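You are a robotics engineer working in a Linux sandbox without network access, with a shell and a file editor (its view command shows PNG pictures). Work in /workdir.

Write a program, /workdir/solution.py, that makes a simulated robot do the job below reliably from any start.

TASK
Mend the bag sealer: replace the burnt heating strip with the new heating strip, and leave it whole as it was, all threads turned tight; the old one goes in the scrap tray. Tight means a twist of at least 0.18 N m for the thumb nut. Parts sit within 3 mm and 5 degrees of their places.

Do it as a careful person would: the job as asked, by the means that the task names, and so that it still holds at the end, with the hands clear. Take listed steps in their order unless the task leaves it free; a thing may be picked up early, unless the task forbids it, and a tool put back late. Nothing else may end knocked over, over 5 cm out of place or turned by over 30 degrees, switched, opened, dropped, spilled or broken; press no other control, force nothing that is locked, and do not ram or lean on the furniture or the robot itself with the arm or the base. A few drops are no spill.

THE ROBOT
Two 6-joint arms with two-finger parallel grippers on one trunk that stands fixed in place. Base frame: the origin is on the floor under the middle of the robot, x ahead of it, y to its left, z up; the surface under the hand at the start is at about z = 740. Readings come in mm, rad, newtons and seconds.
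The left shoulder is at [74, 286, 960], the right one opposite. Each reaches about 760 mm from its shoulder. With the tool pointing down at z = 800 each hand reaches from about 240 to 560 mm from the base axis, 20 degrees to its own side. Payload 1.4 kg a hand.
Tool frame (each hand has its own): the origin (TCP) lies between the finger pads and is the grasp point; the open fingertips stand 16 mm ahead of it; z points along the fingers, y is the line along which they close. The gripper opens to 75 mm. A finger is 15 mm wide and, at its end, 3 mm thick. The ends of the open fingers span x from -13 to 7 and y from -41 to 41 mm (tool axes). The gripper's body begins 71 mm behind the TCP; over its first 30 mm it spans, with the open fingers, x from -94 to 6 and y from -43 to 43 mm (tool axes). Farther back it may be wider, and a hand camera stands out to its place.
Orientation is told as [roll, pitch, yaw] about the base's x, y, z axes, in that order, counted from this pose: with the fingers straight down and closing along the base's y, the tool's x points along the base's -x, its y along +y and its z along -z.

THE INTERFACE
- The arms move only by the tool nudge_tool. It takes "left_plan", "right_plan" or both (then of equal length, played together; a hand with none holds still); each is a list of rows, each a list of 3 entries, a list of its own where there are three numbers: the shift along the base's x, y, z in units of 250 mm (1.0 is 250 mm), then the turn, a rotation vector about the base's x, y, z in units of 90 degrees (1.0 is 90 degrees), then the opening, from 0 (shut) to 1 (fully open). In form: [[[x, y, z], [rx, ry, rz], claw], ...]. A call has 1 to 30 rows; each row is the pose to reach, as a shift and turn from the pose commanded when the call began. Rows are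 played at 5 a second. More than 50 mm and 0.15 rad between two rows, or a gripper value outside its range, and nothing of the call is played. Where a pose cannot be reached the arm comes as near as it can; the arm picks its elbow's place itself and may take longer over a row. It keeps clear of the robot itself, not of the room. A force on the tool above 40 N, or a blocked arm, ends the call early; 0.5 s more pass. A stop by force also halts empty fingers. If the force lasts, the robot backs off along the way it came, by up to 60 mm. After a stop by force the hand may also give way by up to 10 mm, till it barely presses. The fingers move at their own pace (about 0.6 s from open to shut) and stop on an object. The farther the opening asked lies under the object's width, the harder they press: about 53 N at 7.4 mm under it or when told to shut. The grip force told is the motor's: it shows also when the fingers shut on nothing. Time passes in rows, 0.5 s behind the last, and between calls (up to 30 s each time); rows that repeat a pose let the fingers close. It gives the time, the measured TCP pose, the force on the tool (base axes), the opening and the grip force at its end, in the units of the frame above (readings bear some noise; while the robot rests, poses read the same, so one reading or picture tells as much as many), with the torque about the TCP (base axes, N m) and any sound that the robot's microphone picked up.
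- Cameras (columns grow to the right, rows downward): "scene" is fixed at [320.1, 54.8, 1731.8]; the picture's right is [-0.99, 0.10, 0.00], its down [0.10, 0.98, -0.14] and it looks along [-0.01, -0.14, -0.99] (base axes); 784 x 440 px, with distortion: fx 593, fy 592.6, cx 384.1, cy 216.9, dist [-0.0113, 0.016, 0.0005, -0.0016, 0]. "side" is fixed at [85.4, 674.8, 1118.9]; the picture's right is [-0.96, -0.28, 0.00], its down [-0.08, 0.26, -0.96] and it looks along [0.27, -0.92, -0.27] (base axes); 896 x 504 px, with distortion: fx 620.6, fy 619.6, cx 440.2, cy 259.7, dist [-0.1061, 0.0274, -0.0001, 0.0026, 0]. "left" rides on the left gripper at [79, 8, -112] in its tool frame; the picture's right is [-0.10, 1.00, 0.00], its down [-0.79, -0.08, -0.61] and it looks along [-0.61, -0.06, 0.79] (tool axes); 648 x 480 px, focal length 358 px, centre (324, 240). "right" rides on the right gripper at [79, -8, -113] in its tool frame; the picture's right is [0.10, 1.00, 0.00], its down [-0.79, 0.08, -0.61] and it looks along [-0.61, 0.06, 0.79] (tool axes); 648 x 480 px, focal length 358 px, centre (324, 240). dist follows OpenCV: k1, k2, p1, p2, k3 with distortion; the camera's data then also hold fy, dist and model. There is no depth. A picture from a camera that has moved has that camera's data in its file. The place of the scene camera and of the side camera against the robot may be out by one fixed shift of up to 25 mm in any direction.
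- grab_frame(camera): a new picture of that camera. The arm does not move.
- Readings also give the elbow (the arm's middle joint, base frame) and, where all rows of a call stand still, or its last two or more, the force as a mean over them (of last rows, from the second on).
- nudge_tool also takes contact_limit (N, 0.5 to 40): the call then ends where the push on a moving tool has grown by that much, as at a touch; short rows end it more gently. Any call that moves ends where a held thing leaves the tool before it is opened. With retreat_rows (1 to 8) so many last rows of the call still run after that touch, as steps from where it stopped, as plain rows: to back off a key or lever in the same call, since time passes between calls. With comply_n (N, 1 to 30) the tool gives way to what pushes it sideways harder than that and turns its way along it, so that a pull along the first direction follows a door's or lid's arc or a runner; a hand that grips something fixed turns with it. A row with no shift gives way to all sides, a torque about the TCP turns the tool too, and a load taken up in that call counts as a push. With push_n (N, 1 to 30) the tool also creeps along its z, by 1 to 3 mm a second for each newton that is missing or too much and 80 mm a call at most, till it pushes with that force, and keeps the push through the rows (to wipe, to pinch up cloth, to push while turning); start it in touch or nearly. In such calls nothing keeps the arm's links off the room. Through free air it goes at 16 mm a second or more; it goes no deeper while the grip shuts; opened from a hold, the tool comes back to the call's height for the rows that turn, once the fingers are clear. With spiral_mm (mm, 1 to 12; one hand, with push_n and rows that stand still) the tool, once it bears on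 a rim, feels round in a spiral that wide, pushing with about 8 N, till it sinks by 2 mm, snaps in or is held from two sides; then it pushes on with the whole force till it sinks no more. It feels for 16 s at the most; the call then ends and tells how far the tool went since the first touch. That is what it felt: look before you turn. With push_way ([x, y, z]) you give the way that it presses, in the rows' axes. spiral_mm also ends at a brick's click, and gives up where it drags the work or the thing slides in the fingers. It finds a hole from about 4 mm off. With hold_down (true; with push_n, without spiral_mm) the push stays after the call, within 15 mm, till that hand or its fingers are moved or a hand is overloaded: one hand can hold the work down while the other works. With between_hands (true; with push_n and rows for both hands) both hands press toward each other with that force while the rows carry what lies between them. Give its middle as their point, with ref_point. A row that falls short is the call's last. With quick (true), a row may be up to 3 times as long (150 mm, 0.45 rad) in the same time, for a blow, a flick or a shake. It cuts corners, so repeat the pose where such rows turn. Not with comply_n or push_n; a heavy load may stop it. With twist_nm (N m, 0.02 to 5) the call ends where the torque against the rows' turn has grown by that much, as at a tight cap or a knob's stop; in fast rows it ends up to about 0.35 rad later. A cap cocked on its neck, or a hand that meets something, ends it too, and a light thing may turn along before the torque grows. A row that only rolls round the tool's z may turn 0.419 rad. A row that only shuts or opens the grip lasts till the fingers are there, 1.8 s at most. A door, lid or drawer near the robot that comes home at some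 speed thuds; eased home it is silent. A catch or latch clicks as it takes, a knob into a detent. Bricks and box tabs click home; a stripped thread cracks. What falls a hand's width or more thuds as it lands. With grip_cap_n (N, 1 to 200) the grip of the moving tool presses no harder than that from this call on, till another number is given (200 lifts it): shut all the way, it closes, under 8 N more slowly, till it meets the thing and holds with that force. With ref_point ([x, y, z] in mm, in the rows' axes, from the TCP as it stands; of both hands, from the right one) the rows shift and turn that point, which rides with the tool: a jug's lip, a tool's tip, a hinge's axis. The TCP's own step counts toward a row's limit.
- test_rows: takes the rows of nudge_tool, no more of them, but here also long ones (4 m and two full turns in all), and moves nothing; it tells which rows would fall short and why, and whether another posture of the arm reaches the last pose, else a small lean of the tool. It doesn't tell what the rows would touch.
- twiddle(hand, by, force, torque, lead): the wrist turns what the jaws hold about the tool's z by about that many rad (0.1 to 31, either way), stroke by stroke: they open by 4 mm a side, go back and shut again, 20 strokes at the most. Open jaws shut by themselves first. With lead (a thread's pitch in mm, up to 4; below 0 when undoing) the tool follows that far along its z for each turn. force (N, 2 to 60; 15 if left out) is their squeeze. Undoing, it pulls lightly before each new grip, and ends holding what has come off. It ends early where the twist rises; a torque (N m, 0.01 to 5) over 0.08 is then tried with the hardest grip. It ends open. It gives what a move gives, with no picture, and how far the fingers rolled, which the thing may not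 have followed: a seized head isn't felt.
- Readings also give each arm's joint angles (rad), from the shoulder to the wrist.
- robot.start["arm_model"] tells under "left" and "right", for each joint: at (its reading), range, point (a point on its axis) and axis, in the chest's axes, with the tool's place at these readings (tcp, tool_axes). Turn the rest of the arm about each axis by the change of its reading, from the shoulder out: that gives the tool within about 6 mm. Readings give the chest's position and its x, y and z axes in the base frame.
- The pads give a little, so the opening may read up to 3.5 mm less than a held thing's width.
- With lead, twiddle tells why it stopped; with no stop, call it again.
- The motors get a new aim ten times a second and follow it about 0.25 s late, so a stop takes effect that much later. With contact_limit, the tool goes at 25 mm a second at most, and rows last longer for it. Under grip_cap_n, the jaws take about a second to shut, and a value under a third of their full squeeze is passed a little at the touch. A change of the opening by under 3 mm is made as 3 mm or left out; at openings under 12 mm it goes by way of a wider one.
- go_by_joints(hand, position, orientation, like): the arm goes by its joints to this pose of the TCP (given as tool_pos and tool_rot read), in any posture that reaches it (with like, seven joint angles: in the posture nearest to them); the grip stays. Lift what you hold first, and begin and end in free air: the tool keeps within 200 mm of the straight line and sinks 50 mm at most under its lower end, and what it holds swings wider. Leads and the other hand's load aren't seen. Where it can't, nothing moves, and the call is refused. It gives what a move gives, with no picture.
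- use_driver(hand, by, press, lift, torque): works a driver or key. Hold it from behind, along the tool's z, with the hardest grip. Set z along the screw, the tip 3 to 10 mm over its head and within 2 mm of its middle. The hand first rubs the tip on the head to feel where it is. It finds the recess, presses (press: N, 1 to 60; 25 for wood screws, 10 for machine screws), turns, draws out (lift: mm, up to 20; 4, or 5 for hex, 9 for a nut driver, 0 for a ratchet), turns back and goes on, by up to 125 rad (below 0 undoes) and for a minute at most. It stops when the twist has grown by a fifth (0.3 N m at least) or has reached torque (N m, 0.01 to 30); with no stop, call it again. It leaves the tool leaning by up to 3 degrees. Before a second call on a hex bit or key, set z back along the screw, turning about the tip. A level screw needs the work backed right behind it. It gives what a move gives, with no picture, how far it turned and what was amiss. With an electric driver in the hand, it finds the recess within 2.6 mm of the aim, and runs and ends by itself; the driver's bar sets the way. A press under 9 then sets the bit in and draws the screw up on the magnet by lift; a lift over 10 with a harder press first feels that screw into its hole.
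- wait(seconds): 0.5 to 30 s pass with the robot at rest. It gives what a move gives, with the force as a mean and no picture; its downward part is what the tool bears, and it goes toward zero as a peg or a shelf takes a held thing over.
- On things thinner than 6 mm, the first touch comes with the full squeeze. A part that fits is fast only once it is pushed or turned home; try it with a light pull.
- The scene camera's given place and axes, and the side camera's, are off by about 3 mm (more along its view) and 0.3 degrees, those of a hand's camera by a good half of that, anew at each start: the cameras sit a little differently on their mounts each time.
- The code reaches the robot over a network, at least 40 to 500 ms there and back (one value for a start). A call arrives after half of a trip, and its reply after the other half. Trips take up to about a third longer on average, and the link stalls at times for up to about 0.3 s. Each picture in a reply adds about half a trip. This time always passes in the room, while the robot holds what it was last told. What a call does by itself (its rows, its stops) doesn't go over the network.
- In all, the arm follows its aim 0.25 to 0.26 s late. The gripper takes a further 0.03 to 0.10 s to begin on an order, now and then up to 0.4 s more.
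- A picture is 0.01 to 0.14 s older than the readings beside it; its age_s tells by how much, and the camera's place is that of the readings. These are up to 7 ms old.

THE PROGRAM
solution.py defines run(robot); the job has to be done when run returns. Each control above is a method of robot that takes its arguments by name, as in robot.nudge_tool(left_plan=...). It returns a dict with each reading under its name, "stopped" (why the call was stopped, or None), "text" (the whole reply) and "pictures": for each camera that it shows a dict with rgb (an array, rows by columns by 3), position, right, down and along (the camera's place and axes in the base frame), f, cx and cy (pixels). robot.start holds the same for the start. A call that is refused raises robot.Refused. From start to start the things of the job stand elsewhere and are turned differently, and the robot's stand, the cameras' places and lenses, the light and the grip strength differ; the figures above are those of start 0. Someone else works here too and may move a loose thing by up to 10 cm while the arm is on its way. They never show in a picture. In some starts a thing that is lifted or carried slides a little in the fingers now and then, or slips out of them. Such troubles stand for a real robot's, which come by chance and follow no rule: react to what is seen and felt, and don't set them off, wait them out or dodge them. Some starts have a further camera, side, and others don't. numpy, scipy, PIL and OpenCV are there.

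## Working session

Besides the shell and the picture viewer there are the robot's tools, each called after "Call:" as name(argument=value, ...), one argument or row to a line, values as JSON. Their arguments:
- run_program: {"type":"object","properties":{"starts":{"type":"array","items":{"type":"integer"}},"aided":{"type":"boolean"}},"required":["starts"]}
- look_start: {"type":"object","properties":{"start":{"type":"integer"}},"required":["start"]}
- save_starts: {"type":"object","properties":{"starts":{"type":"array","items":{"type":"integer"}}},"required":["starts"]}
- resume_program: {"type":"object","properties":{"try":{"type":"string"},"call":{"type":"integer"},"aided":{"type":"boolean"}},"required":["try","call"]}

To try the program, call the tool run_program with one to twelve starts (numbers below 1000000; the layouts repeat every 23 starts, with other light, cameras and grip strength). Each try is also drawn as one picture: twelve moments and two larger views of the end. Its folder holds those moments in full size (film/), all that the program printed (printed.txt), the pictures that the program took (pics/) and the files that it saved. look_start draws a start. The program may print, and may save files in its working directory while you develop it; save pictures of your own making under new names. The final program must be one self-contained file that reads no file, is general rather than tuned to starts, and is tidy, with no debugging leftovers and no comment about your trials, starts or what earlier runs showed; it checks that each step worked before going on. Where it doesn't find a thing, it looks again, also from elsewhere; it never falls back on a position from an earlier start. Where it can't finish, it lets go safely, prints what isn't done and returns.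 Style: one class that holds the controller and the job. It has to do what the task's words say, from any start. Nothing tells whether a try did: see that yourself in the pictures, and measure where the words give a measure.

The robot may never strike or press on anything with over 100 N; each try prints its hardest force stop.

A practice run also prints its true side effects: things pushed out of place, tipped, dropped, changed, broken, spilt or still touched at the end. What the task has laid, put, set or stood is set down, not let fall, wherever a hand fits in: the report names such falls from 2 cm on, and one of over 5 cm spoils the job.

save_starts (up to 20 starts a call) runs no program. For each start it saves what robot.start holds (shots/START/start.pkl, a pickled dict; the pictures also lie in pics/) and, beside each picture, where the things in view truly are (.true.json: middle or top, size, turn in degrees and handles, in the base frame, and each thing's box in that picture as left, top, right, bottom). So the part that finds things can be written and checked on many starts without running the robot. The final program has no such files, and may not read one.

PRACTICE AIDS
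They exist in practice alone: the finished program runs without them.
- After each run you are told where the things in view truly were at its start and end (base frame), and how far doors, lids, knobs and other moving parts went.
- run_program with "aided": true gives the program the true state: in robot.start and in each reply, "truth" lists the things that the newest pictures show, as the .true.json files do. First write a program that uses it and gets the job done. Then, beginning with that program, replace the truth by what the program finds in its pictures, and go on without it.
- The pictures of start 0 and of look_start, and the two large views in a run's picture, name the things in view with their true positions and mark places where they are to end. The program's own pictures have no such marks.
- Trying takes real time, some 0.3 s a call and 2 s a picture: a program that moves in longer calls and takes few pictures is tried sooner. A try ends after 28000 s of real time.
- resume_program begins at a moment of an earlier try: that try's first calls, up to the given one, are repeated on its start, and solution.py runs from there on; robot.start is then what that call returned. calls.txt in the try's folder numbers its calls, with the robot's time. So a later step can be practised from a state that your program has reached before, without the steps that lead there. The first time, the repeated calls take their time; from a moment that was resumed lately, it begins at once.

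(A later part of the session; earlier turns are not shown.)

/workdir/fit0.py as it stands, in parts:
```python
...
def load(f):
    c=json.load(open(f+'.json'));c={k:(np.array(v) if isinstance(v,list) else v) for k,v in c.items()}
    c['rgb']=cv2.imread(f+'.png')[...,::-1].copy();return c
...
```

```bash
cd /workdir && cat src/a_vision.py
```

```text
"""Replace the heating strip of an impulse bag sealer with two soft arms.

Poses are 4 x 4 matrices in the base frame, in mm. A part's own frame lies in the
middle of its top face, x along the part; the sealer's lies on its rail, x away from
the hinge.
"""
from types import SimpleNamespace

import cv2
import numpy as np
from scipy.spatial.transform import Rotation

DEG = np.pi / 180
UP = np.array([0.0, 0.0, 1.0])

# Sizes of the things.
TABLE = 740.0
RAIL = 77.0                  # the sealer's rail over the table
STUD_X, STUD_TOP = 108.0, 22.0
PITCH = 0.8

# Weights of red, green and blue that are higher inside an edge than outside it.
METAL, BLUE, BRASS, BROWN = (1, 0, -0.5), (-1, 0, 1), (0.5, 0.5, -1), (1, 0, -1)
CREAM, RIBBON, EYELET, DARK = (1, 0.3, -1), (-1, -0.3, 1), (0, 0, -1), (-0.3, -0.4, -0.3)


# ---------------------------------------------------------------- geometry

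def turn(vector):
    return cv2.Rodrigues(np.array(vector, float))[0]


def turn_of(matrix):
    return Rotation.from_matrix(matrix).as_rotvec()


def frame(point=(0, 0, 0), axes=None):
    pose = np.eye(4)
    pose[:3, 3] = point
    if axes is not None:
        pose[:3, :3] = axes
    return pose


def flat(point, yaw):
    return frame(point, turn([0, 0, yaw]))


def inv(pose):
    return frame(-pose[:3, :3].T @ pose[:3, 3], pose[:3, :3].T)


def at(pose, points):
    return np.asarray(points, float) @ pose[:3, :3].T + pose[:3, 3]


def twist(pose):
    return np.r_[pose[:3, 3], turn_of(pose[:3, :3])]


def yaw_of(pose):
    return np.arctan2(pose[1, 0], pose[0, 0])


def wrap(angle):
    return (angle + np.pi) % (2 * np.pi) - np.pi


def ramp(value, low, high):
    return np.clip((value - low) / (high - low), 0, 1).astype(np.float32)


def box(xs, ys, zs):
    return np.array([(x, y, z) for x in xs for y in ys for z in zs], float)


def drum(x, radius, zs):
    return np.array([(x + radius * np.cos(a), radius * np.sin(a), z)
                     for a in np.arange(12) * 30 * DEG for z in zs])


# ---------------------------------------------------------------- pictures

def make_view(picture):
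    """A picture with its colour cast and brightness evened out, and its camera."""
    rgb = np.asarray(picture["rgb"], np.float32)
    some = rgb[::4, ::4].reshape(-1, 3)
    some = some[(np.ptp(some, axis=1) < 0.25 * some.max(1)) & (some.max(1) < 245)]
    grey = np.median(some[some.sum(1) >= np.median(some.sum(1))], axis=0)
    axes = np.column_stack([picture["right"], picture["down"], picture["along"]])
    return SimpleNamespace(
        rgb=cv2.GaussianBlur(rgb * (160 / grey).astype(np.float32), (0, 0), 0.7),
        pose=frame(picture["position"], Rotation.from_matrix(axes).as_matrix()),
        focal=np.array([picture["f"], picture.get("fy", picture["f"])]),
        centre=np.array([picture["cx"], picture["cy"]]) - 0.5,
        dist=picture.get("dist"), blind=np.pad(np.zeros(np.subtract(rgb.shape[:2], 12), np.uint8), 6, constant_values=1))


def project(view, points):
    local = at(inv(view.pose), points)
    xy = local[..., :2] / np.maximum(local[..., 2:], 1.0)
    if view.dist is not None:
        k1, k2, p1, p2, k3 = view.dist
        xy = np.clip(xy, -1.3, 1.3)
        x, y, r2 = xy[..., 0], xy[..., 1], (xy ** 2).sum(-1)
        gain = 1 + k1 * r2 + k2 * r2 ** 2 + k3 * r2 ** 3
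        xy = np.stack([x * gain + 2 * p1 * x * y + p2 * (r2 + 2 * x * x),
                       y * gain + 2 * p2 * x * y + p1 * (r2 + 2 * y * y)], -1)
    return view.centre + view.focal * xy


def sample(image, pixels, outside=0, how=cv2.INTER_LINEAR):
    pixels = np.clip(pixels, -99, 9999).astype(np.float32)
    return cv2.remap(image, pixels[..., 0], pixels[..., 1], how, borderValue=(outside,) * 3)


def covered(mask, pixels, outside=True):
    return sample(mask, pixels, int(outside), cv2.INTER_NEAREST) > 0


def shade(view, hulls, margin=2):
    """The pixels that the given convex bodies cover."""
    mask = np.zeros_like(view.blind)
    for points in hulls:
        corners = np.clip(project(view, points), -9999, 9999).round().astype(np.int32)
        cv2.fillConvexPoly(mask, cv2.convexHull(corners), 1)
    return cv2.dilate(mask, np.ones((2 * margin + 1,) * 2, np.uint8))


def finger_hulls(width):
    """Points around each finger and the gripper's body, in the tool frame."""
    finger = np.array([(7, 0, 16), (-3, 0, 16), (7, 3, 16), (-3, 3, 16), (-55, 0, -32), (-55, 14, -32),
                       (7, 0, -60), (7, 38, -58), (7, 30, -36), (-60, 0, -60), (-60, 38, -58)], float)
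    finger[:, 1] += width / 2
    return [finger, finger * (1, -1, 1), box((-94, 8), (-62, 62), (-90, -60))]


def colours(rgb):
    """How much each pixel looks like each material, from 0 to 1."""
    r, g, b = np.moveaxis(rgb, -1, 0)
    red, yellow, light = (r - g) / (r + 10), (g - b) / (g + 10), (r + g + b) / 3
    grey = ramp(np.ptp(rgb, axis=-1) / (light + 25), 0.34, 0.22)
    return dict(
        blue=ramp((b - r) / (b + 10), 0.22, 0.42) * ramp(b - g, 0, 10),
        red=ramp(red, 0.36, 0.48),
        green=ramp((g - r) / (g + 10), 0.2, 0.35) * ramp(g - b, 0, 10),
        brown=ramp(red, 0.08, 0.16) * ramp(red, 0.48, 0.4) * ramp(yellow, 0.08, 0.18),
        brass=ramp(yellow, 0.1, 0.3) * ramp(red, 0.3, 0.22) * ramp(red, -0.08, 0.0),
        cream=ramp(light / (cv2.blur(light, (11, 11)) + 1), 1.0, 1.2) * ramp(light, 100, 130) * grey,
        dark=ramp(light, 125, 90) * grey,
        table=ramp(light, 80, 110) * grey)


def top_view(view, height, middle, half, cell):
    """The level plane at that height seen from above: places, colours, and what is seen."""
    xs, ys = (m + np.arange(-h, h + 1e-6, cell) for m, h in zip(middle, np.broadcast_to(half, 2)))
    places = np.stack([*np.meshgrid(xs, ys, indexing="ij"), np.full((len(xs), len(ys)), height)], -1)
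    pixels = project(view, places)
    return places, colours(sample(view.rgb, pixels)), ~covered(view.blind, pixels)


def distinct(tried, about, apart):
    """Of many (score, pose), the best three poses that don't lie together."""
    best = []
    for _, pose in sorted(tried, key=lambda entry: -entry[0]):
        if len(best) < 3 and all(np.linalg.norm(at(pose, about) - at(other, about)) > apart for other in best):
            best.append(pose)
    return best


def search(view, pattern, height, middle, half, yaws):
    """The few places where a flat pattern fits well, the best one first."""
    cell, size = pattern.cell, pattern.size // pattern.cell * pattern.cell
    places, maps, seen = top_view(view, height, middle[:2], np.add(half, size), cell)
    seen = seen.astype(np.float32)
    u, v = np.meshgrid(*[np.arange(-size, size + 1e-6, cell)] * 2, indexing="ij")
    tried = []
    for yaw in yaws:
        x, y = u * np.cos(yaw) + v * np.sin(yaw), v * np.cos(yaw) - u * np.sin(yaw)
        score = 0
        for name, weight, zone in pattern.zones:
            inside = zone(x, y).astype(np.float32)
            there, shown = (cv2.matchTemplate(image, inside / inside.sum(), cv2.TM_CCORR) for image in (maps[name] * seen, seen))
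            score = score + weight * (there + 0.1 * (weight < 0)) / (shown + 0.1) * 1.1
        for _ in range(3):
            i, j = np.unravel_index(score.argmax(), score.shape)
            tried.append((score[i, j], flat(places[i + len(u) // 2, j + len(u) // 2], yaw)))
            score[max(i - 15, 0):i + 15, max(j - 15, 0):j + 15] = -1
    return distinct([entry for entry in tried if entry[0] > 0.3], (0, 0, 0), 20)


def patch(a, b, x0=0):
    return lambda x, y: (abs(x - x0) <= a) & (abs(y) <= b)


def disc(radius):
    return lambda x, y: np.hypot(x, y) <= radius


def border(inner, outer):
    return lambda x, y: outer(x, y) & ~inner(x, y)


def slab(colour, a, b, rim, cell):
    """The pattern of a rectangle of one colour. A pattern's zones are (colour, weight, which x, y)."""
    return SimpleNamespace(cell=cell, size=np.hypot(a, b) + 2 * rim, zones=[
        (colour, 1, patch(a, b)), (colour, -0.7, border(patch(a, b + cell), patch(a, b + rim))),
        (colour, -0.3, border(patch(a + cell, b), patch(a + 2 * rim, b)))])


PATTERNS = dict(
    sealer=SimpleNamespace(cell=4, size=190, zones=[
        ("blue", 0.7, border(patch(140, 17), patch(130, 32))), ("blue", 0.3, patch(28, 25, -157)),
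        ("blue", -0.7, patch(126, 15)), ("blue", -0.3, patch(12, 40, 152))]),
    spares=slab("green", 160, 55, 16, 4), scrap=slab("red", 160, 55, 16, 4),
    new=slab("cream", 118, 6, 12, 2.5), old=slab("dark", 118, 6, 12, 2.5), cover=slab("brown", 92, 11, 12, 3),
    nut=SimpleNamespace(cell=1.5, size=30, zones=[
        ("dark", 0.7, border(disc(7), disc(12))), ("brass", 0.3, disc(5)), ("dark", -0.8, border(disc(19), disc(28)))]))


# ---------------------------------------------------------------- models of edges
#
# An edge sample is (point, tangent, colour, radius of a rounded edge). Seen from the camera, the
# inside lies on the left of the tangent. A model takes the camera's place in the thing's frame
# and lists (edge samples, convex bodies that may hide them).

def line(start, end, colour, step=3.0, radius=0.0):
    start, end = np.array(start, float), np.array(end, float)
    length = np.linalg.norm(end - start)
    count = max(2, int(length / step))
    return np.array([[*start + (end - start) * (i + 0.5) / count, *(end - start) / length, *colour, radius]
                     for i in range(count)])


def outline(a, b, z, colour):
    return np.vstack([line((1 - a, -b, z), (a - 1, -b, z), colour), line((a, 0.7 - b, z), (a, b - 0.7, z), colour, 1.3),
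                      line((a - 1, b, z), (1 - a, b, z), colour), line((-a, b - 0.7, z), (-a, 0.7 - b, z), colour, 1.3)])


def ring(x, z, radius, colour, count=24):
    return np.array([[x + radius * np.cos(a), radius * np.sin(a), z, -np.sin(a), np.cos(a), 0, *colour, 0]
                     for a in np.arange(count) * 2 * np.pi / count])


def silhouette(edges, eye, depth):
    """The edges of a top face, with those whose wall the camera sees moved to the wall's foot."""
    edges = edges.copy()
    edges[np.cross(edges[:, 3:6], eye - edges[:, :3])[:, 2] < 0, 2] -= depth
    return edges


def nut_model(eye):
    return [(np.vstack([ring(0, 0.4, 5.3, BRASS), ring(0, 0.4, 2.6, DARK, 12),
                        silhouette(ring(0, 0, 12.7, DARK, 36), eye, 14)]), [])]


def new_strip_model(eye):
    return [(np.vstack([outline(118, 7.04, 0, CREAM), outline(100, 1.85, 0.1, RIBBON),
                        *[ring(x, 0.1, 6.1, EYELET) for x in (-STUD_X, STUD_X)]]), [])]


def old_strip_model(eye):
    return [(np.vstack([silhouette(outline(118, 7, 0, DARK), eye, 9),
                        *[ring(x, 0.1, 6, BRASS) for x in (-STUD_X, STUD_X)]]), [])]


def cover_model(eye):
    return [(outline(92.7, 11.56, 0.3, BROWN), [])]


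def sealer_model(bar, nuts):
    """bar: the part that lies uppermost on the rail, if any; nuts: the top of each end's nut, or None."""
    def model(eye):
        hiding = [drum(end * STUD_X, 13.5, (top - 14, top)) if top else drum(end * STUD_X, 3, (0, STUD_TOP))
                  for end, top in nuts.items()]
        groups = [(outline(92.7, 11.56, 12.3, BROWN), hiding)] if bar == "cover" else []
        foot = {None: 0, "cover": 12}.get(bar, 9)
        for end, top in nuts.items():
            low, high = (end * STUD_X, 0, foot + 1.5), (end * STUD_X, 0, STUD_TOP - 1)
            groups.append((ring(end * STUD_X, top + 0.4, 5.3, BRASS) if top else
                           np.vstack([line(low, high, BRASS, 1.2, 2.35), line(high, low, BRASS, 1.2, 2.35)]), []))
        if bar:
            hiding = hiding + [box((-123, 123), (-12.5, 12.5) if bar == "cover" else (-7.5, 7.5), (1, foot))]
        rims = [line((-150 if side < 0 else 120, 36.5 * side, -8), (120 if side < 0 else -150, 36.5 * side, -8), BLUE, 5, 6)
                for side in (-1, 1) if eye[1] * side < 42]
        if eye[0] < 130:
            rims.append(line((126, -32, -8), (126, 32, -8), BLUE, 4, 6))
        return groups + [(outline(126, 17, 0, METAL), hiding),
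                         (np.vstack(rims), hiding + [box((-195, -150), (-30, 30), (0, 50))])]
    return model


def finger_model(width):
    y = width / 2
    sides = [((-4, y, 15), (-18.4, y, -1), 1.2), ((7, y + 5.2, -1), (7, y + 2.6, 13), 1.2),
             ((7, y + 2.2, 13.9), (7, y + 0.4, 13.9), 0.4)]
    edges = [line(*np.multiply((start, end), (1, side, 1))[::side], DARK, step)
             for start, end, step in sides for side in (1, -1)]
    return lambda eye: [(np.vstack(edges), [])]


# ---------------------------------------------------------------- fitting a model to a picture

def lay_out(view, model, pose):
    """A model's edge samples in the picture: pixels, outward normals and which ones can be seen."""
    groups = model(at(inv(pose), view.pose[:3, 3]))
    edges = np.vstack([group for group, _ in groups])
    points = at(pose, edges[:, :3])
    pixels = project(view, points)
    along = project(view, points + 0.5 * edges[:, 3:6] @ pose[:3, :3].T) - pixels
    normal = along[:, ::-1] * (-1, 1) / (np.linalg.norm(along, axis=1, keepdims=True) + 1e-9)
    bulge = normal * edges[:, 9:] * view.focal[0] / np.maximum(at(inv(view.pose), points)[:, 2:], 1.0)
    pixels, first, free = pixels + bulge, 0, []
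    for group, hulls in groups:
        mask = shade(view, [at(pose, hull) for hull in hulls])
        free.append(~covered(mask, pixels[None, first:first + len(group)], False)[0])
        first += len(group)
    return SimpleNamespace(points=edges[:, :3], colours=edges[:, 6:9], pixels=pixels, normal=normal, bulge=bulge,
                           free=np.concatenate(free), ends=abs(edges[:, 3]) < 0.9)


def balance(found, shown, ends):
    """The share of the visible edges that were found, the long ones and the ends counting alike."""
    return sum((found * shown * kind).sum(-1) / ((shown * kind).sum(-1) + 3) for kind in (ends, ~ends)) / 2


def hunt(view, model, guess, span, swing, about):
    """The best few places of a model on a grid of shifts and turns in its own plane."""
    edges = lay_out(view, model, guess)
    step = max(1.2, np.linalg.norm(at(guess, about) - view.pose[:3, 3]) / view.focal[0] * 3, span / 20)
    shifts = np.arange(-(span // step), span // step + 1) * step
    grid = np.array([(x, y, 0) for x in shifts for y in shifts])
    soft = cv2.GaussianBlur(view.rgb, (0, 0), 1.3)
    slopes = [cv2.Sobel(soft, cv2.CV_32F, *order, scale=1 / 8) for order in ((1, 0), (0, 1))]
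    tried = []
    for yaw in np.arange(-swing, swing + 0.1, 1.0) * DEG:
        pose = guess @ frame(about, turn([0, 0, yaw])) @ frame(-about)
        pixels = project(view, at(pose, edges.points + grid[:, None])) + edges.bulge
        fall = -sum((sample(slope, pixels) * edges.colours).sum(-1) * edges.normal[:, k] for k, slope in enumerate(slopes))
        scores = balance(ramp(fall, 1, 6), edges.free & ~covered(view.blind, pixels), edges.ends)
        tried += [(scores[i], pose @ frame(grid[i])) for i in np.argsort(-scores)[:12]]
    return distinct(tried, about, 3)


def find_edges(view, edges, reach):
    """How far along its normal each sample's edge lies in the picture, and how sharp it is."""
    steps = np.arange(-reach - 1.5, reach + 1.6, 0.5)
    across = edges.pixels[:, None] + edges.normal[:, None] * steps[:, None]
    along = edges.normal[:, None, ::-1] * (1, -1)
    profile = sum(sample(view.rgb, across + k * along, how=cv2.INTER_CUBIC) for k in (-1, 0, 1)) / 3
    value = (profile * edges.colours[:, None]).sum(-1)
    fall, steps = value[:, :-2] - value[:, 2:], steps[1:-1]
    peak = 1 + np.argmax((fall * np.exp(-0.3 * (steps / reach) ** 2))[:, 1:-1], axis=1)
    before, top, after = (fall[np.arange(len(peak)), peak + k] for k in (-1, 0, 1))
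    offset = steps[peak] + 0.25 * np.clip((before - after) / np.minimum(before - 2 * top + after, -1e-6), -2, 2)
    return offset, np.where(top >= np.maximum(before, after) - 0.3, top, 0)


def fit(view, model, guess, spread, about, start, reaches=(6, 4, 3, 2, 2)):
    """Move a model from start till its edges lie on the picture's, held to guess as spread says."""
    def moved(change):
        return guess @ frame(about + change[:3], turn(change[3:])) @ frame(-about)

    def across(change):
        return (project(view, at(moved(change), edges.points)) * edges.normal).sum(1)

    spread = np.array(spread) * (1, 1, 1, DEG, DEG, DEG)
    change = twist(frame(-about) @ inv(guess) @ start @ frame(about))
    for reach in reaches:
        edges = lay_out(view, model, moved(change))
        offset, sharp = find_edges(view, edges, reach)
        shown = edges.free & ~covered(view.blind, edges.pixels[None])[0]
        now = across(change)
        slopes = np.column_stack([(across(change + 1e-4 * e) - now) / 1e-4 for e in np.eye(6)])
        for softness in (0.6, 0.3, 0.2, 0.2):
            miss = across(change) - now - offset
            weight = shown * ramp(sharp, 3, 10) / (1 + (miss / (softness * reach)) ** 2) ** 2 / (0.3 * reach) ** 2
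            stiffness = slopes.T @ (slopes * weight[:, None]) + np.diag(spread ** -2)
            change = change - np.linalg.solve(stiffness, slopes.T @ (weight * miss) + change / spread ** 2)
    good = shown & (sharp > 4) & (abs(miss) < 0.9)
    return SimpleNamespace(pose=moved(change), share=balance(good, shown, edges.ends), doubt=np.linalg.inv(stiffness),
                           pixels=edges.pixels, good=good, shown=shown, miss=miss, sharp=sharp, change=change)


def locate(view, model, guess, spread, about=(0, 0, 0), span=0, swing=0):
    """Find a model near a guess.

    spread: how far the guess may be off along and about its own axes (mm and degrees, turning
    about the given point); span and swing: how far to search for it in its plane.
    """
    about = np.array(about, float)
    starts = [guess] + (hunt(view, model, guess, span, swing, about) if span else [])
    return max((fit(view, model, guess, spread, about, start) for start in starts), key=lambda found: found.share)
```

```bash
cd /workdir && cat src/b_arm.py src/d_run.py src/z_dev.py; tail -n 24 runs/012_start4/log.txt | cut -c1-330
```

```text
# ---------------------------------------------------------------- the arms

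SIDE = {"left": 1, "right": -1}
TIP = np.array([2.0, 0.0, 16.0])          # the middle between the fingertips, in the tool frame
DOWN = np.diag([-1.0, 1.0, -1.0])
BODY = [(np.eye(4), (-200, -600, 600), (160, 600, 839))] + [
    (frame((60, 300 * side, 0)), (-50, -55, 0), (62, 55, 1020)) for side in (1, -1)]


def hand_pose(tip, yaw, lean=0.0, tilt=0.0):
    """The tool with its fingertips at a point; they lean away from the camera and tilt sideways (degrees)."""
    axes = turn([0, 0, yaw]) @ turn([tilt * DEG, 0, 0]) @ turn([0, -lean * DEG, 0]) @ DOWN
    return frame(tip, axes) @ frame(-TIP)


def raised(pose, height):
    return frame(height * UP) @ pose


def between(start, goal, step=35.0, swing=0.13):
    """Poses on the straight way from one pose to another."""
    shift, spin = goal[:3, 3] - start[:3, 3], turn_of(goal[:3, :3] @ start[:3, :3].T)
    count = max(1, int(np.ceil(max(np.linalg.norm(shift) / step, np.linalg.norm(spin) / swing))))
    return [frame(start[:3, 3] + shift * i / count, turn(spin * i / count) @ start[:3, :3])
            for i in range(1, count + 1)]


def linkage(hand, pose):
    """The arm at a tool pose: a point on each joint's axis, the axes, and whether it keeps off its limits."""
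    x, z = pose[:3, 0], pose[:3, 2]
    base, wrist = np.array([60.0, 300 * SIDE[hand], 960]), at(pose, (-43.8, 0, -166.4))
    out, across, _ = turn([0, 0, np.arctan2(*(wrist - base)[1::-1])]).T
    pitch = np.arctan2(z @ out, z[2]) % (2 * np.pi)
    shoulder, crook = base + 20 * out, wrist - 74 * (np.sin(pitch) * out + np.cos(pitch) * UP)
    stretch = np.linalg.norm(crook - shoulder)
    knee = np.arccos(np.clip((stretch ** 2 - 264 ** 2 - 252.2 ** 2) / (2 * 264 * 252.2), -1, 1))
    upper = (np.arctan2((crook - shoulder) @ out, crook[2] - 960)
             - np.arctan2(252.2 * np.sin(knee), 264 + 252.2 * np.cos(knee)))
    elbow = shoulder + 264 * (np.sin(upper) * out + np.cos(upper) * UP)
    sway = np.cos(pitch) * out - np.sin(pitch) * UP
    roll = np.arctan2(-sway @ pose[:3, 1], sway @ x)
    easy = stretch < 503 and knee < 2.7 and abs(pitch - upper - knee - 0.24) < 1.46 and abs(roll) < 1.97
    return np.array([base, shoulder, elbow, crook, wrist, wrist]), np.array([UP, across, across, across, sway, z]), easy


def bend(hand, pose, offsets):
    """What takes a pose as the motors read it to the true one, when the joints are off by these angles."""
    points, axes, _ = linkage(hand, pose)
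    whole = np.eye(4)
    for point, axis, angle in zip(points, axes, offsets):
        swing = turn(axis * angle)
        whole = whole @ frame(point - swing @ point, swing)
    return whole


def arm_balls(hand, pose, opening):
    """Balls (x, y, z, radius) that fill the hand and the arm."""
    finger = np.array([(2, -2, 10, 5), (0, 4, -12, 9), (-25, 2, -14, 7), (0, 12, -32, 11), (-48, 5, -32, 9),
                       (0, 21, -52, 13), (-45, 14, -55, 13), (-84, 6, -55, 12)], float) + (0, opening / 2, 0, 0)
    half = np.vstack([finger, (0, 31, -80, 18), (-84, 31, -80, 18)])
    balls = np.vstack([half, half * (1, -1, 1, 1), (79, 0, -112, 34), (35, 0, -112, 15), (-44, 0, -110, 40)])
    balls[:, :3] = at(pose, balls[:, :3])
    (_, _, elbow, crook, wrist, _), axes, _ = linkage(hand, pose)
    links = [wrist, wrist + 60 * axes[4]] + [crook + (elbow - crook) * k for k in (0, 0.25, 0.5, 0.75)]
    return np.vstack([balls, np.column_stack([links, np.full(len(links), 42.0)])])


def gap(balls, blocks):
    """The least distance between balls and blocks (pose, low corner, high corner); one for each set of balls."""
    least = np.inf
    for pose, low, high in blocks:
        local = at(inv(pose), balls[..., :3])
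        out = np.maximum(low - local, local - high)
        apart = np.linalg.norm(np.maximum(out, 0), axis=-1) + np.minimum(out.max(-1), 0) - balls[..., 3]
        least = np.minimum(least, apart.min(-1))
    return least

    def run(self):
        self.survey()
        self.unscrew("front")
        self.unscrew("rear")
        self.park("cover", list(self.holds("cover", [self.place_of("cover")], PARTS["cover"].grips[:3])))
        tray = self.lying["scrap"]
        self.put(self.fetch("old", [tray @ frame((0, 0, 9))], PARTS["old"].grips[:5]))


def run(robot):
    Mender(robot).run()


# ================= DEV ONLY =================
import pickle as _pk, time as _tm, functools as _ft, os as _os, traceback as _tb
_log = open('log.txt', 'w'); _n = [0]; _M = [None]
np.set_printoptions(suppress=True, linewidth=200)
def L(*a):
    m = _M[0]
    print('%6.1f #%d' % (m.state['time'] if m else 0, _n[0]), *[np.round(x, 2) if isinstance(x, (np.ndarray, float, np.floating)) else x for x in a], file=_log, flush=True)
def pp(T): return '%s %s' % (T[:3, 3].round(1), (Rotation.from_matrix(T[:3, :3]).as_euler('xyz') / DEG).round(1))
def tw(T): return (twist(T) / (1, 1, 1, DEG, DEG, DEG)).round(2)
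class _Rb:
    def __init__(s, r): s._r = r; s.start = r.start; s.Refused = r.Refused; s.truth = None
    def __getattr__(s, k):
        f = getattr(s._r, k)
        def g(**kw):
            _n[0] += 1; o = f(**kw)
            if o.get('truth'): s.truth = o['truth']
            if 'time' in o and k != 'grab_frame':
                h = 'left' if 'left_plan' in kw or kw.get('hand') == 'left' else 'right'
                ex = [l[:200] for l in o['text'].split('\n') if not l.startswith(('left_', 'right_', 'chest', 'time', 'left joints', 'right joints'))]
                rows = kw.get(h + '_plan', [[[0] * 3, [0] * 3, 0]])
                print('%6.1f #%d   %s %s n%d d%s r%s %s -> %s F%s M%s w%.1f %.0fN %s' % (o['time'], _n[0], k[:5], h[0], len(rows), (np.array(rows[-1][0]) * 250).round(1), (np.array(rows[-1][1]) * 90).round(1),
                      {a: b for a, b in kw.items() if 'plan' not in a} or '', o[h + '_tool_pos'], o[h + '_force'], o[h + '_moment'], o[h + '_grip_width'], o[h + '_finger_force'], ex or ''), file=_log, flush=True)
            return o
        return g
_locate = locate; _k = [0]
def locate(view, model, guess, spread, about=(0, 0, 0), span=0, swing=0):
    f = _locate(view, model, guess, spread, about, span, swing); _k[0] += 1
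    L('  locate', _k[0], model.__qualname__.split('.')[0], 'span', span, 'share', f.share, 'chg', f.change / (1, 1, 1, DEG, DEG, DEG), 'sd', np.sqrt(np.diag(f.doubt)) / (1, 1, 1, DEG, DEG, DEG))
    im = np.clip(view.rgb[..., ::-1] * 1.1, 0, 255).astype('u1'); im[view.blind > 0, 2] = np.maximum(im[view.blind > 0, 2], 70)
    for p, g, s in zip(f.pixels, f.good, f.shown):
        if s: cv2.circle(im, (int(p[0] * 16), int(p[1] * 16)), 8, (0, 255, 0) if g else (0, 0, 255), -1, cv2.LINE_AA, 4)
    cv2.imwrite('fit%03d.jpg' % _k[0], im)
    return f
def _wrap(name):
    f = getattr(Mender, name)
    @_ft.wraps(f)
    def g(self, *a, **kw):
        L('>', name, *[x for x in a if isinstance(x, str)]); t = _tm.process_time()
        try: r = f(self, *a, **kw)
        except Setback as e:
            if not hasattr(e, 'seen'): L('!! SETBACK', name, e); e.seen = 1
            raise
        if name == 'see_sealer': L('   belief', self.belief[:12] / DEG, self.belief[12:] / (1, 1, DEG), 'resid', tw(inv(self.sealer()) @ r))
        if name == 'see_held': L('   held', pp(self.held.pose))
        if name == 'plan_turning': L('   plan', r.hand, 'lean', np.arccos(-r.grip[2, 2]) / DEG, r.low / DEG, r.high / DEG)
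        if name == 'way_to_park': L('   spot', r[0].hand, pp(r[1]), 'cpu', _tm.process_time() - t)
        if name == 'survey': L('   shift', self.shift, 'mount', self.mount['left'], self.mount['right'], {k: pp(v) for k, v in self.lying.items()})
        if name in _CK:
            _pk.dump({k: v for k, v in vars(self).items() if k not in ('robot', 'state')}, open('ck%d.pkl' % _n[0], 'wb')); L('CHECKPOINT', name, _n[0])
        return r
    setattr(Mender, name, g)
_CK = ('survey', 'unscrew', 'put', 'install', 'screw_on', 'lift', 'start_nut')
for _x in _CK + ('see_sealer', 'see_held', 'plan_turning', 'way_to_park', 'approach', 'park', 'fetch', 'regroup', 'tighten'):
    if hasattr(Mender, _x): _wrap(_x)
_RESUME = None; _TODO = None
def run(robot):
    r = _Rb(robot)
    if _RESUME:
        m = Mender.__new__(Mender); m.__dict__.update(_pk.load(open(_RESUME[0], 'rb'))); m.robot, m.state = r, robot.start; _n[0] = _RESUME[1]
    else: m = Mender(r)
    _M[0] = m
    try: (_TODO or Mender.run)(m)
    except Exception as e:
        _tb.print_exc(file=_log); _log.flush(); print('EXC', repr(e)[:300])
    print('cpu %.0f' % _tm.process_time())
 148.5 #62   nudge l n10 d[ 4.5  1.  -2.5] r[  -2.2   -4.4 -137.2] {'quick': True} -> [463.4, 87.1, 850.3] F[-1.2, -0.2, -0.6] M[-0.02, 0.0, 0.0] w37.2 0N 
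 151.4 #63   nudge l n10 d[-4.3 -1.7  4.3] r[  2.4   4.3 137.1] {'quick': True} -> [458.8, 86.1, 855.4] F[-1.7, 1.7, -0.5] M[0.0, -0.03, 0.0] w24.0 50N 
 154.2 #64   nudge l n11 d[ 2.4  2.1 -0.7] r[ -1.3  -2.  -68.9]  -> [462.4, 88.2, 850.9] F[0.3, -0.5, -0.5] M[0.02, 0.0, 0.05] w24.0 50N 
 155.5 #65   nudge l n3 d[0. 0. 0.] r[-0.  0.  0.]  -> [462.4, 88.3, 850.9] F[0.5, -0.8, -1.8] M[0.04, 0.01, 0.01] w24.0 50N 
 157.5 #66   nudge l n7 d[-0.  0. 12.] r[-0.  0.  0.] {'contact_limit': 9} -> [462.0, 87.9, 851.4] F[1.0, 0.4, -7.6] M[-0.02, -0.02, 0.03] w24.0 50N 
 159.6 #67   nudge l n7 d[ 2.2 -0.6  3.4] r[ -1.8  -2.  -68.9] {'quick': True} -> [464.3, 87.1, 870.5] F[0.4, -1.0, -0.5] M[-0.02, 0.03, 0.0] w37.0 0N 
 162.2 #68   nudge l n10 d[ -5.2  -1.7 -15.7] r[  3.    4.2 137.8] {'quick': True} -> [449.2, 92.3, 864.8] F[-0.7, 0.7, 4.2] M[0.0, 0.01, -0.03] w16.8 0N 
 162.2 #68 !! SETBACK unscrew the fingers missed the nut
Traceback (most recent call last):
  File "solution.py", line 1059, in run
    try: (_TODO or Mender.run)(m)
         ~~~~~~~~~~~~~~~~~~~~~^^^
  File "solution.py", line 987, in run
    self.unscrew("front")
    ~~~~~~~~~~~~^^^^^^^^^
  File "solution.py", line 1036, in g
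    try: r = f(self, *a, **kw)
             ~^^^^^^^^^^^^^^^^
  File "solution.py", line 968, in unscrew
    self.stroke(plan, point, plan.low, yaw, 17)
    ~~~~~~~~~~~^^^^^^^^^^^^^^^^^^^^^^^^^^^^^^^^
  File "solution.py", line 953, in stroke
    raise Setback("the fingers missed the nut")
<run_path>.Setback: the fingers missed the nut
```

```bash
cd /workdir && ls; ls runs | tr '\n' ' '; ls runs/006_start2 runs/012_start4; tail -n 40 runs/006_start2/printed.txt | cut -c1-200
```

```text
__pycache__
a_vision_old.py
build.sh
calib.py
crop.py
dev.py
dims.py
e1.py
e2.py
e3.py
e4.py
e5.py
e6.py
e7.py
e8.py
fit0.py
kin.py
lib0.py
mont.py
pics
runs
shots
solution.py
src
start0
summ.py
t1.pkl
t1.py
t2.pkl
t2.py
t3.py
t3b.py
t4.py
t5.py
t6.py
t7.py
t8.py
v
vis0.py
003_start2 004_start2 005_start2 005_start5 006_start2 007_start2 008_start13 008_start16 008_start17 008_start4 008_start8 008_start9 009_start0 009_start1 009_start10 009_start11 009_start2 009_start3 009_start4 009_start5 009_start6 009_start7 009_start8 009_start9 010_start9 011_start9 012_start4 runs/006_start2:
calls.txt
film
film.png
log.pkl
pics
printed.txt
solution.py

runs/012_start4:
calls.txt
ck16.pkl
film
film.png
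fit001.jpg
fit002.jpg
fit003.jpg
fit004.jpg
fit005.jpg
fit006.jpg
fit007.jpg
fit008.jpg
fit009.jpg
fit010.jpg
fit011.jpg
fit012.jpg
log.txt
pics
printed.txt
solution.py
A t=176.5 left [445.0, 56.7, 854.5] [0.6, -15.5, 13.3] F [0.0, 1.4, -0.4] M [0.1, -0.06, -0.01] w 24.4 30.4 stop None
[([446.0, -79.0, 803.0], -88.0, 0), ([444.0, 57.0, 839.0], -172.0, 0), ([324.0, -238.0, 747.0], -123.0, 0)]
B t=178.5 left [445.3, 55.1, 854.1] [0.4, -15.0, -78.3] F [-0.7, 0.2, 0.5] M [0.02, 0.0, 0.01] w 35.5 0.0 stop None
A t=180.5 left [444.7, 56.0, 854.0] [0.7, -15.7, 13.4] F [-0.8, 1.3, 0.4] M [0.06, -0.05, -0.02] w 24.4 30.1 stop None
[([446.0, -79.0, 803.0], -87.0, 0), ([444.0, 57.0, 839.0], -81.0, 0), ([324.0, -238.0, 747.0], -123.0, 0)]
B t=182.5 left [446.1, 54.5, 854.2] [0.2, -15.0, -78.2] F [-0.9, 0.7, 0.2] M [0.01, -0.03, 0.03] w 35.5 0.0 stop None
A t=184.5 left [446.8, 57.1, 853.8] [0.9, -15.6, 13.2] F [1.2, 1.1, 1.6] M [0.28, -0.04, -0.01] w 24.6 30.4 stop None
[([446.0, -79.0, 803.0], -87.0, 0), ([444.0, 57.0, 839.0], 10.0, 0), ([324.0, -238.0, 747.0], -123.0, 0)]
B t=186.9 left [444.5, 54.3, 853.5] [0.2, -14.9, -78.2] F [-2.8, 1.9, -0.1] M [0.0, -0.05, 0.04] w 35.5 0.0 stop None
A t=188.9 left [445.7, 56.7, 853.8] [1.0, -15.5, 13.3] F [0.2, 0.3, 1.4] M [0.03, 0.03, -0.02] w 24.6 30.6 stop None
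[([446.0, -79.0, 803.0], -87.0, 0), ([444.0, 57.0, 840.0], 102.0, 0), ([324.0, -238.0, 747.0], -123.0, 0)]
B t=190.9 left [446.3, 54.9, 854.6] [0.4, -14.7, -78.1] F [-0.6, 0.6, -0.1] M [0.03, 0.02, -0.02] w 35.5 0.0 stop None
A t=192.9 left [445.6, 55.9, 853.4] [0.8, -15.7, 13.4] F [0.2, 0.3, 0.8] M [0.03, -0.02, -0.04] w 24.6 30.9 stop None
[([446.0, -79.0, 803.0], -87.0, 0), ([444.0, 57.0, 840.0], -167.0, 0), ([324.0, -238.0, 747.0], -123.0, 0)]
B t=194.9 left [446.5, 55.6, 853.5] [0.4, -14.8, -77.9] F [-2.1, 1.7, -0.4] M [0.0, -0.01, 0.01] w 34.4 0.0 stop None
A t=196.9 left [445.3, 55.9, 854.8] [0.9, -15.5, 13.1] F [0.3, -1.0, 0.2] M [0.13, 0.01, -0.04] w 24.6 30.5 stop None
[([446.0, -79.0, 803.0], -87.0, 0), ([444.0, 57.0, 840.0], -75.0, 0), ([324.0, -238.0, 747.0], -123.0, 0)]
B t=198.9 left [446.8, 53.9, 854.9] [0.3, -14.9, -78.0] F [-2.2, 1.2, 0.5] M [0.01, -0.05, -0.02] w 34.4 0.0 stop None
A t=201.0 left [446.1, 56.2, 855.3] [1.0, -15.7, 13.2] F [-0.8, 0.7, 0.5] M [-0.03, -0.1, 0.01] w 24.6 30.6 stop None
[([446.0, -79.0, 803.0], -87.0, 0), ([444.0, 57.0, 840.0], 16.0, 0), ([324.0, -238.0, 747.0], -123.0, 0)]
B t=203.0 left [445.6, 55.3, 856.0] [0.4, -14.8, -78.2] F [-1.1, 1.0, 0.1] M [0.01, 0.02, -0.02] w 35.5 0.1 stop None
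A t=205.0 left [445.7, 56.2, 856.2] [0.8, -15.8, 13.1] F [2.1, -0.7, 0.3] M [0.12, 0.05, -0.02] w 24.6 30.5 stop None
[([446.0, -79.0, 803.0], -87.0, 0), ([444.0, 57.0, 840.0], 108.0, 0), ([324.0, -238.0, 747.0], -123.0, 0)]
B t=207.0 left [445.4, 53.7, 855.8] [0.3, -14.8, -78.3] F [-2.7, 1.1, -0.2] M [0.02, 0.0, -0.01] w 35.5 0.0 stop None
A t=209.0 left [445.4, 56.2, 855.6] [0.8, -15.7, 13.2] F [0.2, 0.9, 0.5] M [0.11, 0.05, 0.0] w 24.4 29.9 stop None
[([446.0, -79.0, 803.0], -87.0, 0), ([444.0, 57.0, 841.0], -159.0, 0), ([324.0, -238.0, 747.0], -123.0, 0)]
B t=211.0 left [446.1, 54.5, 855.4] [0.5, -14.7, -78.3] F [-0.2, 0.9, -0.1] M [-0.01, -0.02, 0.03] w 35.5 0.2 stop None
A t=213.0 left [445.2, 55.7, 855.6] [0.7, -15.5, 13.7] F [-0.7, 1.2, 0.6] M [-0.02, 0.01, -0.01] w 24.4 29.8 stop None
[([446.0, -79.0, 803.0], -87.0, 0), ([444.0, 56.0, 841.0], -67.0, 0), ([324.0, -238.0, 747.0], -123.0, 0)]
B t=215.0 left [446.0, 53.9, 856.6] [0.1, -15.0, -78.2] F [-0.4, -0.1, -0.3] M [-0.02, -0.02, 0.01] w 35.3 0.0 stop None
A t=217.0 left [445.9, 56.0, 855.8] [0.5, -15.5, 13.5] F [0.5, 0.6, 1.7] M [0.02, -0.02, 0.0] w 23.9 30.5 stop None
[([446.0, -79.0, 803.0], -87.0, 0), ([444.0, 56.0, 841.0], 25.0, 1), ([324.0, -238.0, 747.0], -123.0, 0)]
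B t=219.4 left [444.6, 55.7, 855.3] [0.3, -15.0, -78.1] F [-1.4, 0.5, -0.7] M [0.02, -0.02, -0.02] w 35.1 0.0 stop None
A t=221.4 left [444.2, 55.9, 855.3] [0.5, -15.3, 13.7] F [-1.6, 1.9, 0.3] M [0.01, -0.04, -0.04] w 23.9 30.2 stop None
[([446.0, -79.0, 803.0], -87.0, 0), ([444.0, 56.0, 841.0], 118.0, 1), ([324.0, -238.0, 747.0], -123.0, 0)]
 t=223.0 left [445.2, 54.7, 866.6] [0.6, -15.1, 13.6] F [0.2, 0.0, 0.0] M [0.02, 0.03, 0.0] w 23.9 30.9 stop None
[([446.0, -79.0, 803.0], -87.0, 0), ([445.0, 55.0, 851.0], 118.0, 1), ([324.0, -238.0, 747.0], -123.0, 0)]
 t=224.2 left [443.9, 53.4, 892.5] [0.7, -14.9, 13.6] F [-0.8, 0.8, -0.9] M [-0.01, -0.01, -0.04] w 23.9 30.7 stop None
 t=232.1 left [318.0, 59.5, 762.1] [-0.3, -15.0, -90.4] F [0.6, -0.4, 0.5] M [0.01, -0.02, 0.01] w 23.9 30.5 stop stopped in row 10 (left hand): the force on the tool changed by as much as was asked; 
[([446.0, -79.0, 803.0], -87.0, 0), ([316.0, 61.0, 747.0], 13.0, 0), ([324.0, -238.0, 747.0], -123.0, 0)]
```

```bash
cd /workdir && grep -c '^A' runs/006_start2/printed.txt; grep -n -v '^[AB\[]' runs/006_start2/printed.txt | cut -c1-150; grep '^\[' runs/006_start2/printed.txt | awk -F'[(]' '{print $3 $4}' | head -30 | cut -c1-100; grep -n 'nudge' runs/012_start4/log.txt | sed -n '9,22p' | cut -c1-170; grep -c "137\.[0-9]\]" runs/012_start4/log.txt
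```

```text
44
2: 3.68917837e-03 5.06422602e-01 9.97333798e+01] [0.508, 0.218, 0.0, 1.506, 1.419, 1.567, 0.506]
3: t=5.5 right [456.2, -157.8, 871.1] [0.1, 0.0, 20.1] F [1.2, 0.0, 0.6] M [0.03, 0.0, 0.02] w 44.9 0.1 stop None
4:nut [ 454.2650176  -158.92314847  843.        ]
5: t=7.0 right [455.8, -158.3, 848.6] [-0.1, 0.1, 20.1] F [0.3, -0.8, 1.2] M [0.0, -0.02, -0.01] w 44.9 0.0 stop None
7: -2.01157986e-03 -5.80682588e-03  5.32140282e+01] [0.346, 0.841, 0.0, 1.159, 1.143, 1.573, -0.005]
8: t=10.0 right [455.3, -160.4, 844.3] [-0.1, 0.2, -48.4] F [1.4, -0.1, 0.0] M [-0.02, 0.04, 0.01] w 35.1 0.0 stop None
62: t=95.9 right [453.8, -156.1, 861.6] [0.7, 0.0, 88.8] F [0.2, 0.4, -0.8] M [0.01, -0.02, -0.01] w 24.6 30.9 stop None
64: t=97.1 right [455.8, -156.3, 893.7] [0.6, -0.1, 88.7] F [0.4, 0.9, 0.6] M [0.02, -0.01, -0.02] w 24.6 30.7 stop None
65: t=103.1 right [328.1, -231.5, 757.5] [-0.2, 0.4, 89.9] F [0.5, 0.2, -0.3] M [0.01, 0.05, 0.01] w 24.6 30.6 stop stopped in row 9 (right hand): the
67: t=114.7 left [442.3, 57.9, 866.6] [0.1, -15.1, -32.2] F [0.5, -0.7, 0.2] M [0.02, 0.0, 0.05] w 44.9 0.0 stop None
68:nut [448.06096702  53.96611083 843.        ]
69: t=116.0 left [445.2, 55.2, 850.4] [0.1, -14.8, -32.2] F [-0.7, 0.7, 0.4] M [0.02, 0.0, -0.01] w 44.9 0.0 stop None
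71:  3.23859916e-03 -4.69390086e-03  7.77923394e+01] [0.567, 0.717, 0.0, 1.354, 0.812, 1.574, 0.003]
72: t=118.3 left [446.5, 58.4, 849.9] [0.3, -14.7, -77.8] F [0.3, -0.6, -0.3] M [-0.02, 0.01, 0.01] w 35.1 0.1 stop None
150: t=223.0 left [445.2, 54.7, 866.6] [0.6, -15.1, 13.6] F [0.2, 0.0, 0.0] M [0.02, 0.03, 0.0] w 23.9 30.9 stop None
152: t=224.2 left [443.9, 53.4, 892.5] [0.7, -14.9, 13.6] F [-0.8, 0.8, -0.9] M [-0.01, -0.01, -0.04] w 23.9 30.7 stop None
153: t=232.1 left [318.0, 59.5, 762.1] [-0.3, -15.0, -90.4] F [0.6, -0.4, 0.5] M [0.01, -0.02, 0.01] w 23.9 30.5 stop stopped in row 10 (left hand): t


[445.0, 57.0, 836.0], -88.0, 0), [454.0, -159.0, 836.0], 48.0, 0)]
[445.0, 57.0, 836.0], -88.0, 0), [454.0, -159.0, 837.0], -172.0, 0)]
[445.0, 57.0, 836.0], -88.0, 0), [454.0, -159.0, 837.0], -32.0, 0)]
[445.0, 57.0, 836.0], -88.0, 0), [454.0, -159.0, 837.0], 104.0, 0)]
[445.0, 57.0, 836.0], -88.0, 0), [454.0, -159.0, 837.0], -117.0, 0)]
[445.0, 57.0, 836.0], -88.0, 0), [454.0, -159.0, 838.0], 20.0, 0)]
[445.0, 57.0, 836.0], -88.0, 0), [454.0, -159.0, 838.0], 159.0, 0)]
[445.0, 57.0, 836.0], -88.0, 0), [454.0, -159.0, 838.0], -61.0, 0)]
[445.0, 57.0, 836.0], -88.0, 0), [454.0, -159.0, 839.0], 74.0, 0)]
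[445.0, 57.0, 836.0], -88.0, 0), [454.0, -159.0, 839.0], -146.0, 0)]
[445.0, 57.0, 836.0], -88.0, 0), [454.0, -159.0, 839.0], -9.0, 0)]
[445.0, 57.0, 836.0], -88.0, 0), [454.0, -159.0, 840.0], 129.0, 0)]
[445.0, 56.0, 836.0], -88.0, 0), [454.0, -159.0, 840.0], -92.0, 0)]
[445.0, 56.0, 836.0], -88.0, 0), [454.0, -159.0, 840.0], 44.0, 0)]
[445.0, 57.0, 836.0], -88.0, 0), [454.0, -159.0, 840.0], -176.0, 0)]
[445.0, 57.0, 836.0], -88.0, 0), [454.0, -160.0, 841.0], -39.0, 1)]
[445.0, 56.0, 836.0], -88.0, 0), [453.0, -160.0, 841.0], 100.0, 4)]
[445.0, 56.0, 836.0], -88.0, 0), [454.0, -160.0, 841.0], -124.0, 4)]
[445.0, 56.0, 836.0], -88.0, 0), [449.0, -162.0, 851.0], -124.0, 4)]
[445.0, 56.0, 836.0], -88.0, 0), [324.0, -238.0, 748.0], -123.0, 3)]

[445.0, 56.0, 836.0], 2.0, 0), [324.0, -238.0, 747.0], -123.0, 0)]
[445.0, 56.0, 836.0], 92.0, 0), [324.0, -238.0, 747.0], -123.0, 0)]
[445.0, 56.0, 836.0], -178.0, 0), [324.0, -238.0, 747.0], -123.0, 0)]
[445.0, 56.0, 837.0], -87.0, 0), [324.0, -238.0, 747.0], -123.0, 0)]
[444.0, 56.0, 837.0], 3.0, 0), [324.0, -238.0, 747.0], -123.0, 0)]
[444.0, 57.0, 837.0], 94.0, 0), [324.0, -238.0, 747.0], -123.0, 0)]
[444.0, 57.0, 837.0], -176.0, 0), [324.0, -238.0, 747.0], -123.0, 0)]
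37:  36.4 #17   nudge l n13 d[ 227.8 -309.4 -112.9] r[  0.1 -15.1 -50.9]  -> [460.2, 89.4, 879.2] F[-0.5, 1.2, 0.7] M[-0.03, 0.02, -0.03] w48.0 0N 
41:  37.9 #19   nudge l n2 d[  1.   -1.2 -11.3] r[ 0.1 -0.  -0.3]  -> [461.7, 88.8, 869.0] F[0.1, 0.1, -0.4] M[-0.02, 0.03, 0.0] w37.9 0N 
42:  39.9 #20   nudge l n7 d[ -0.5  -0.6 -20.1] r[-0.  -0.1  0. ] {'contact_limit': 8.0} -> [462.2, 86.8, 850.3] F[-0.6, -0.6, 0.4] M[-0.01, 0.05, 0.01] w37.9 0N 
43:  42.0 #21   nudge l n7 d[ 2.1  0.5 -1.3] r[ -1.4  -1.9 -68.2] {'quick': True} -> [464.2, 88.3, 847.8] F[0.9, -0.7, 1.1] M[0.02, 0.06, -0.02] w37.9 0N 
44:  44.6 #22   nudge l n10 d[-5.  -2.9  1.2] r[  2.1   4.  137.4] {'quick': True} -> [459.2, 85.4, 847.3] F[-0.9, 1.0, 2.2] M[0.1, 0.15, -0.04] w24.5 51N 
45:  47.3 #23   nudge l n10 d[5.1 1.9 2. ] r[  -2.2   -3.6 -136.9] {'quick': True} -> [463.8, 87.3, 850.2] F[-0.7, -0.3, -0.3] M[0.0, 0.0, -0.01] w37.4 0N 
46:  49.9 #24   nudge l n10 d[-4.6 -1.9 -0.9] r[  2.2   3.5 137.3] {'quick': True} -> [460.1, 86.7, 850.5] F[0.7, 1.7, 2.1] M[-0.14, -0.13, -0.01] w23.8 50N 
47:  52.6 #25   nudge l n10 d[ 4.2  0.6 -0.9] r[  -2.    -3.6 -137.5] {'quick': True} -> [463.0, 85.6, 848.6] F[0.3, 0.2, 0.0] M[0.0, 0.0, 0.0] w36.7 0N 
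48:  55.2 #26   nudge l n10 d[-3.8 -0.2  1. ] r[  2.1   3.6 137.3] {'quick': True} -> [460.6, 87.3, 848.6] F[-1.5, 1.2, 0.2] M[-0.16, -0.27, -0.05] w24.2 50N 
49:  57.9 #27   nudge l n10 d[ 3.7 -0.   1.3] r[  -2.4   -3.4 -137.4] {'quick': True} -> [463.0, 85.7, 850.0] F[-0.6, 0.1, 0.0] M[0.0, 0.0, 0.01] w37.2 0N 
50:  60.5 #28   nudge l n10 d[-3.8 -0.3 -0.1] r[  2.4   3.4 137.3] {'quick': True} -> [460.6, 86.9, 850.8] F[0.0, -0.8, 0.3] M[0.24, 0.11, 0.02] w24.0 50N 
51:  63.2 #29   nudge l n10 d[ 3.7  0.4 -0.6] r[  -2.3   -3.7 -137.1] {'quick': True} -> [462.7, 85.2, 849.7] F[0.1, 0.1, 0.1] M[-0.02, -0.03, -0.04] w37.0 0N 
52:  65.8 #30   nudge l n10 d[-3.5  0.2  0.5] r[  2.5   3.4 137.4] {'quick': True} -> [460.2, 86.8, 848.4] F[-1.2, 1.0, -0.8] M[-0.26, -0.28, -0.01] w24.2 50N 
53:  68.5 #31   nudge l n10 d[4.1 0.5 2.1] r[  -2.6   -3.4 -137.7] {'quick': True} -> [463.7, 86.1, 852.3] F[0.1, -0.5, 0.9] M[-0.02, -0.01, 0.02] w37.2 0N 
30
```

```bash
cd /workdir && python -c "
import pickle
s=pickle.load(open('shots/4/start.pkl','rb'))
print(s['text'][:1500])
import json,glob
for f in glob.glob('shots/4/*.true.json')+glob.glob('shots/4/pics/*.true.json'):
    if 'scene' in f: print(open(f).read()[:2500])
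"
```

```text
time: 0.0
left_tool_pos: [253.5, 103.1, 1023.6]
left_tool_rot: [0.003, -0.004, -0.002]
left_force: [0.0, -0.2, 0.0]
left_moment: [-0.02, 0.02, 0.02]
left_grip_width: 74.9
left_finger_force: 0.1
left_joint angles: [0.695, 0.152, 0.0, 1.487, 1.501, 1.574, 0.693]
left_elbow: [106.0, 261.9, 1221.2]
right_tool_pos: [302.4, -142.8, 999.3]
right_tool_rot: [-0.002, -0.002, 0.0]
right_force: [-0.5, -0.1, -0.6]
right_moment: [-0.01, 0.01, 0.01]
right_grip_width: 74.9
right_finger_force: 0.1
right_joint angles: [0.504, 0.211, 0.0, 1.515, 1.415, 1.574, 0.503]
right_elbow: [126.0, -264.0, 1218.0]
chest position: [0.1, 0.1, 960.1]
chest axes: [[1.0, 0.0, 0.0], [0.0, 1.0, 0.0], [0.0, 0.0, 1.0]]
{"time_s": 0.0, "things": [{"name": "bag sealer", "centre": [442.0, -47.0, 803.0], "size": [320.0, 93.0, 126.0], "yaw": -97.0, "tilt": 0, "foot_top_z": [740.0, 866.0], "box": [246, 233, 411, 345]}, {"name": "new heating strip", "centre": [243.0, -80.0, 748.0], "size": [236.0, 14.0, 9.0], "yaw": 88.0, "tilt": 0, "foot_top_z": [744.0, 753.0], "box": [311, 187, 402, 224]}, {"name": "strip cover", "centre": [450.0, -20.0, 823.0], "size": [246.0, 24.0, 11.0], "yaw": -97.0, "tilt": 0, "foot_top_z": [818.0, 829.0], "box": [282, 261, 401, 325]}, {"name": "thumb nut", "centre": [463.0, 87.0, 836.0], "size": [26.0, 26.0, 14.0], "yaw": -97.0, "tilt": 0, "foot_top_z": [829.0, 843.0], "box": [384, 306, 398, 321]}, {"name": "thumb nut", "centre": [436.0, -127.0, 836.0], "size": [26.0, 26.0, 14.0], "yaw": -97.0, "tilt": 0, "foot_top_z": [829.0, 843.0], "box": [284, 257, 299, 272]}, {"name": "scrap tray", "top": [344.0, 268.0, 744.0], "size": [314.0, 104.0], "yaw": 178.0}, {"name": "sealer arm", "centre": [410.0, -319.0, 958.0], "moves": "turns", "axis": [0.99, -0.13, 0.0], "pivot": [427.0, -191.0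, 854.0], "now": 140.0, "shut_open": [0.0, 140.0], "box": [111, 149, 268, 255]}, {"name": "spares tray", "centre": [248.0, -53.0, 748.0], "size": [320.0, 110.0, 16.0], "yaw": -90.0, "tilt": 0, "foot_top_z": [740.0, 756.0], "box": [288, 168, 436, 253]}, {"name": "scrap tray", "centre": [344.0, 268.0, 748.0], "size": [320.0, 110.0, 16.0], "yaw": 178.0, "tilt": 0, "foot_top_z": [740.0, 756.0], "box": [443, 220, 535, 380]}]}
```

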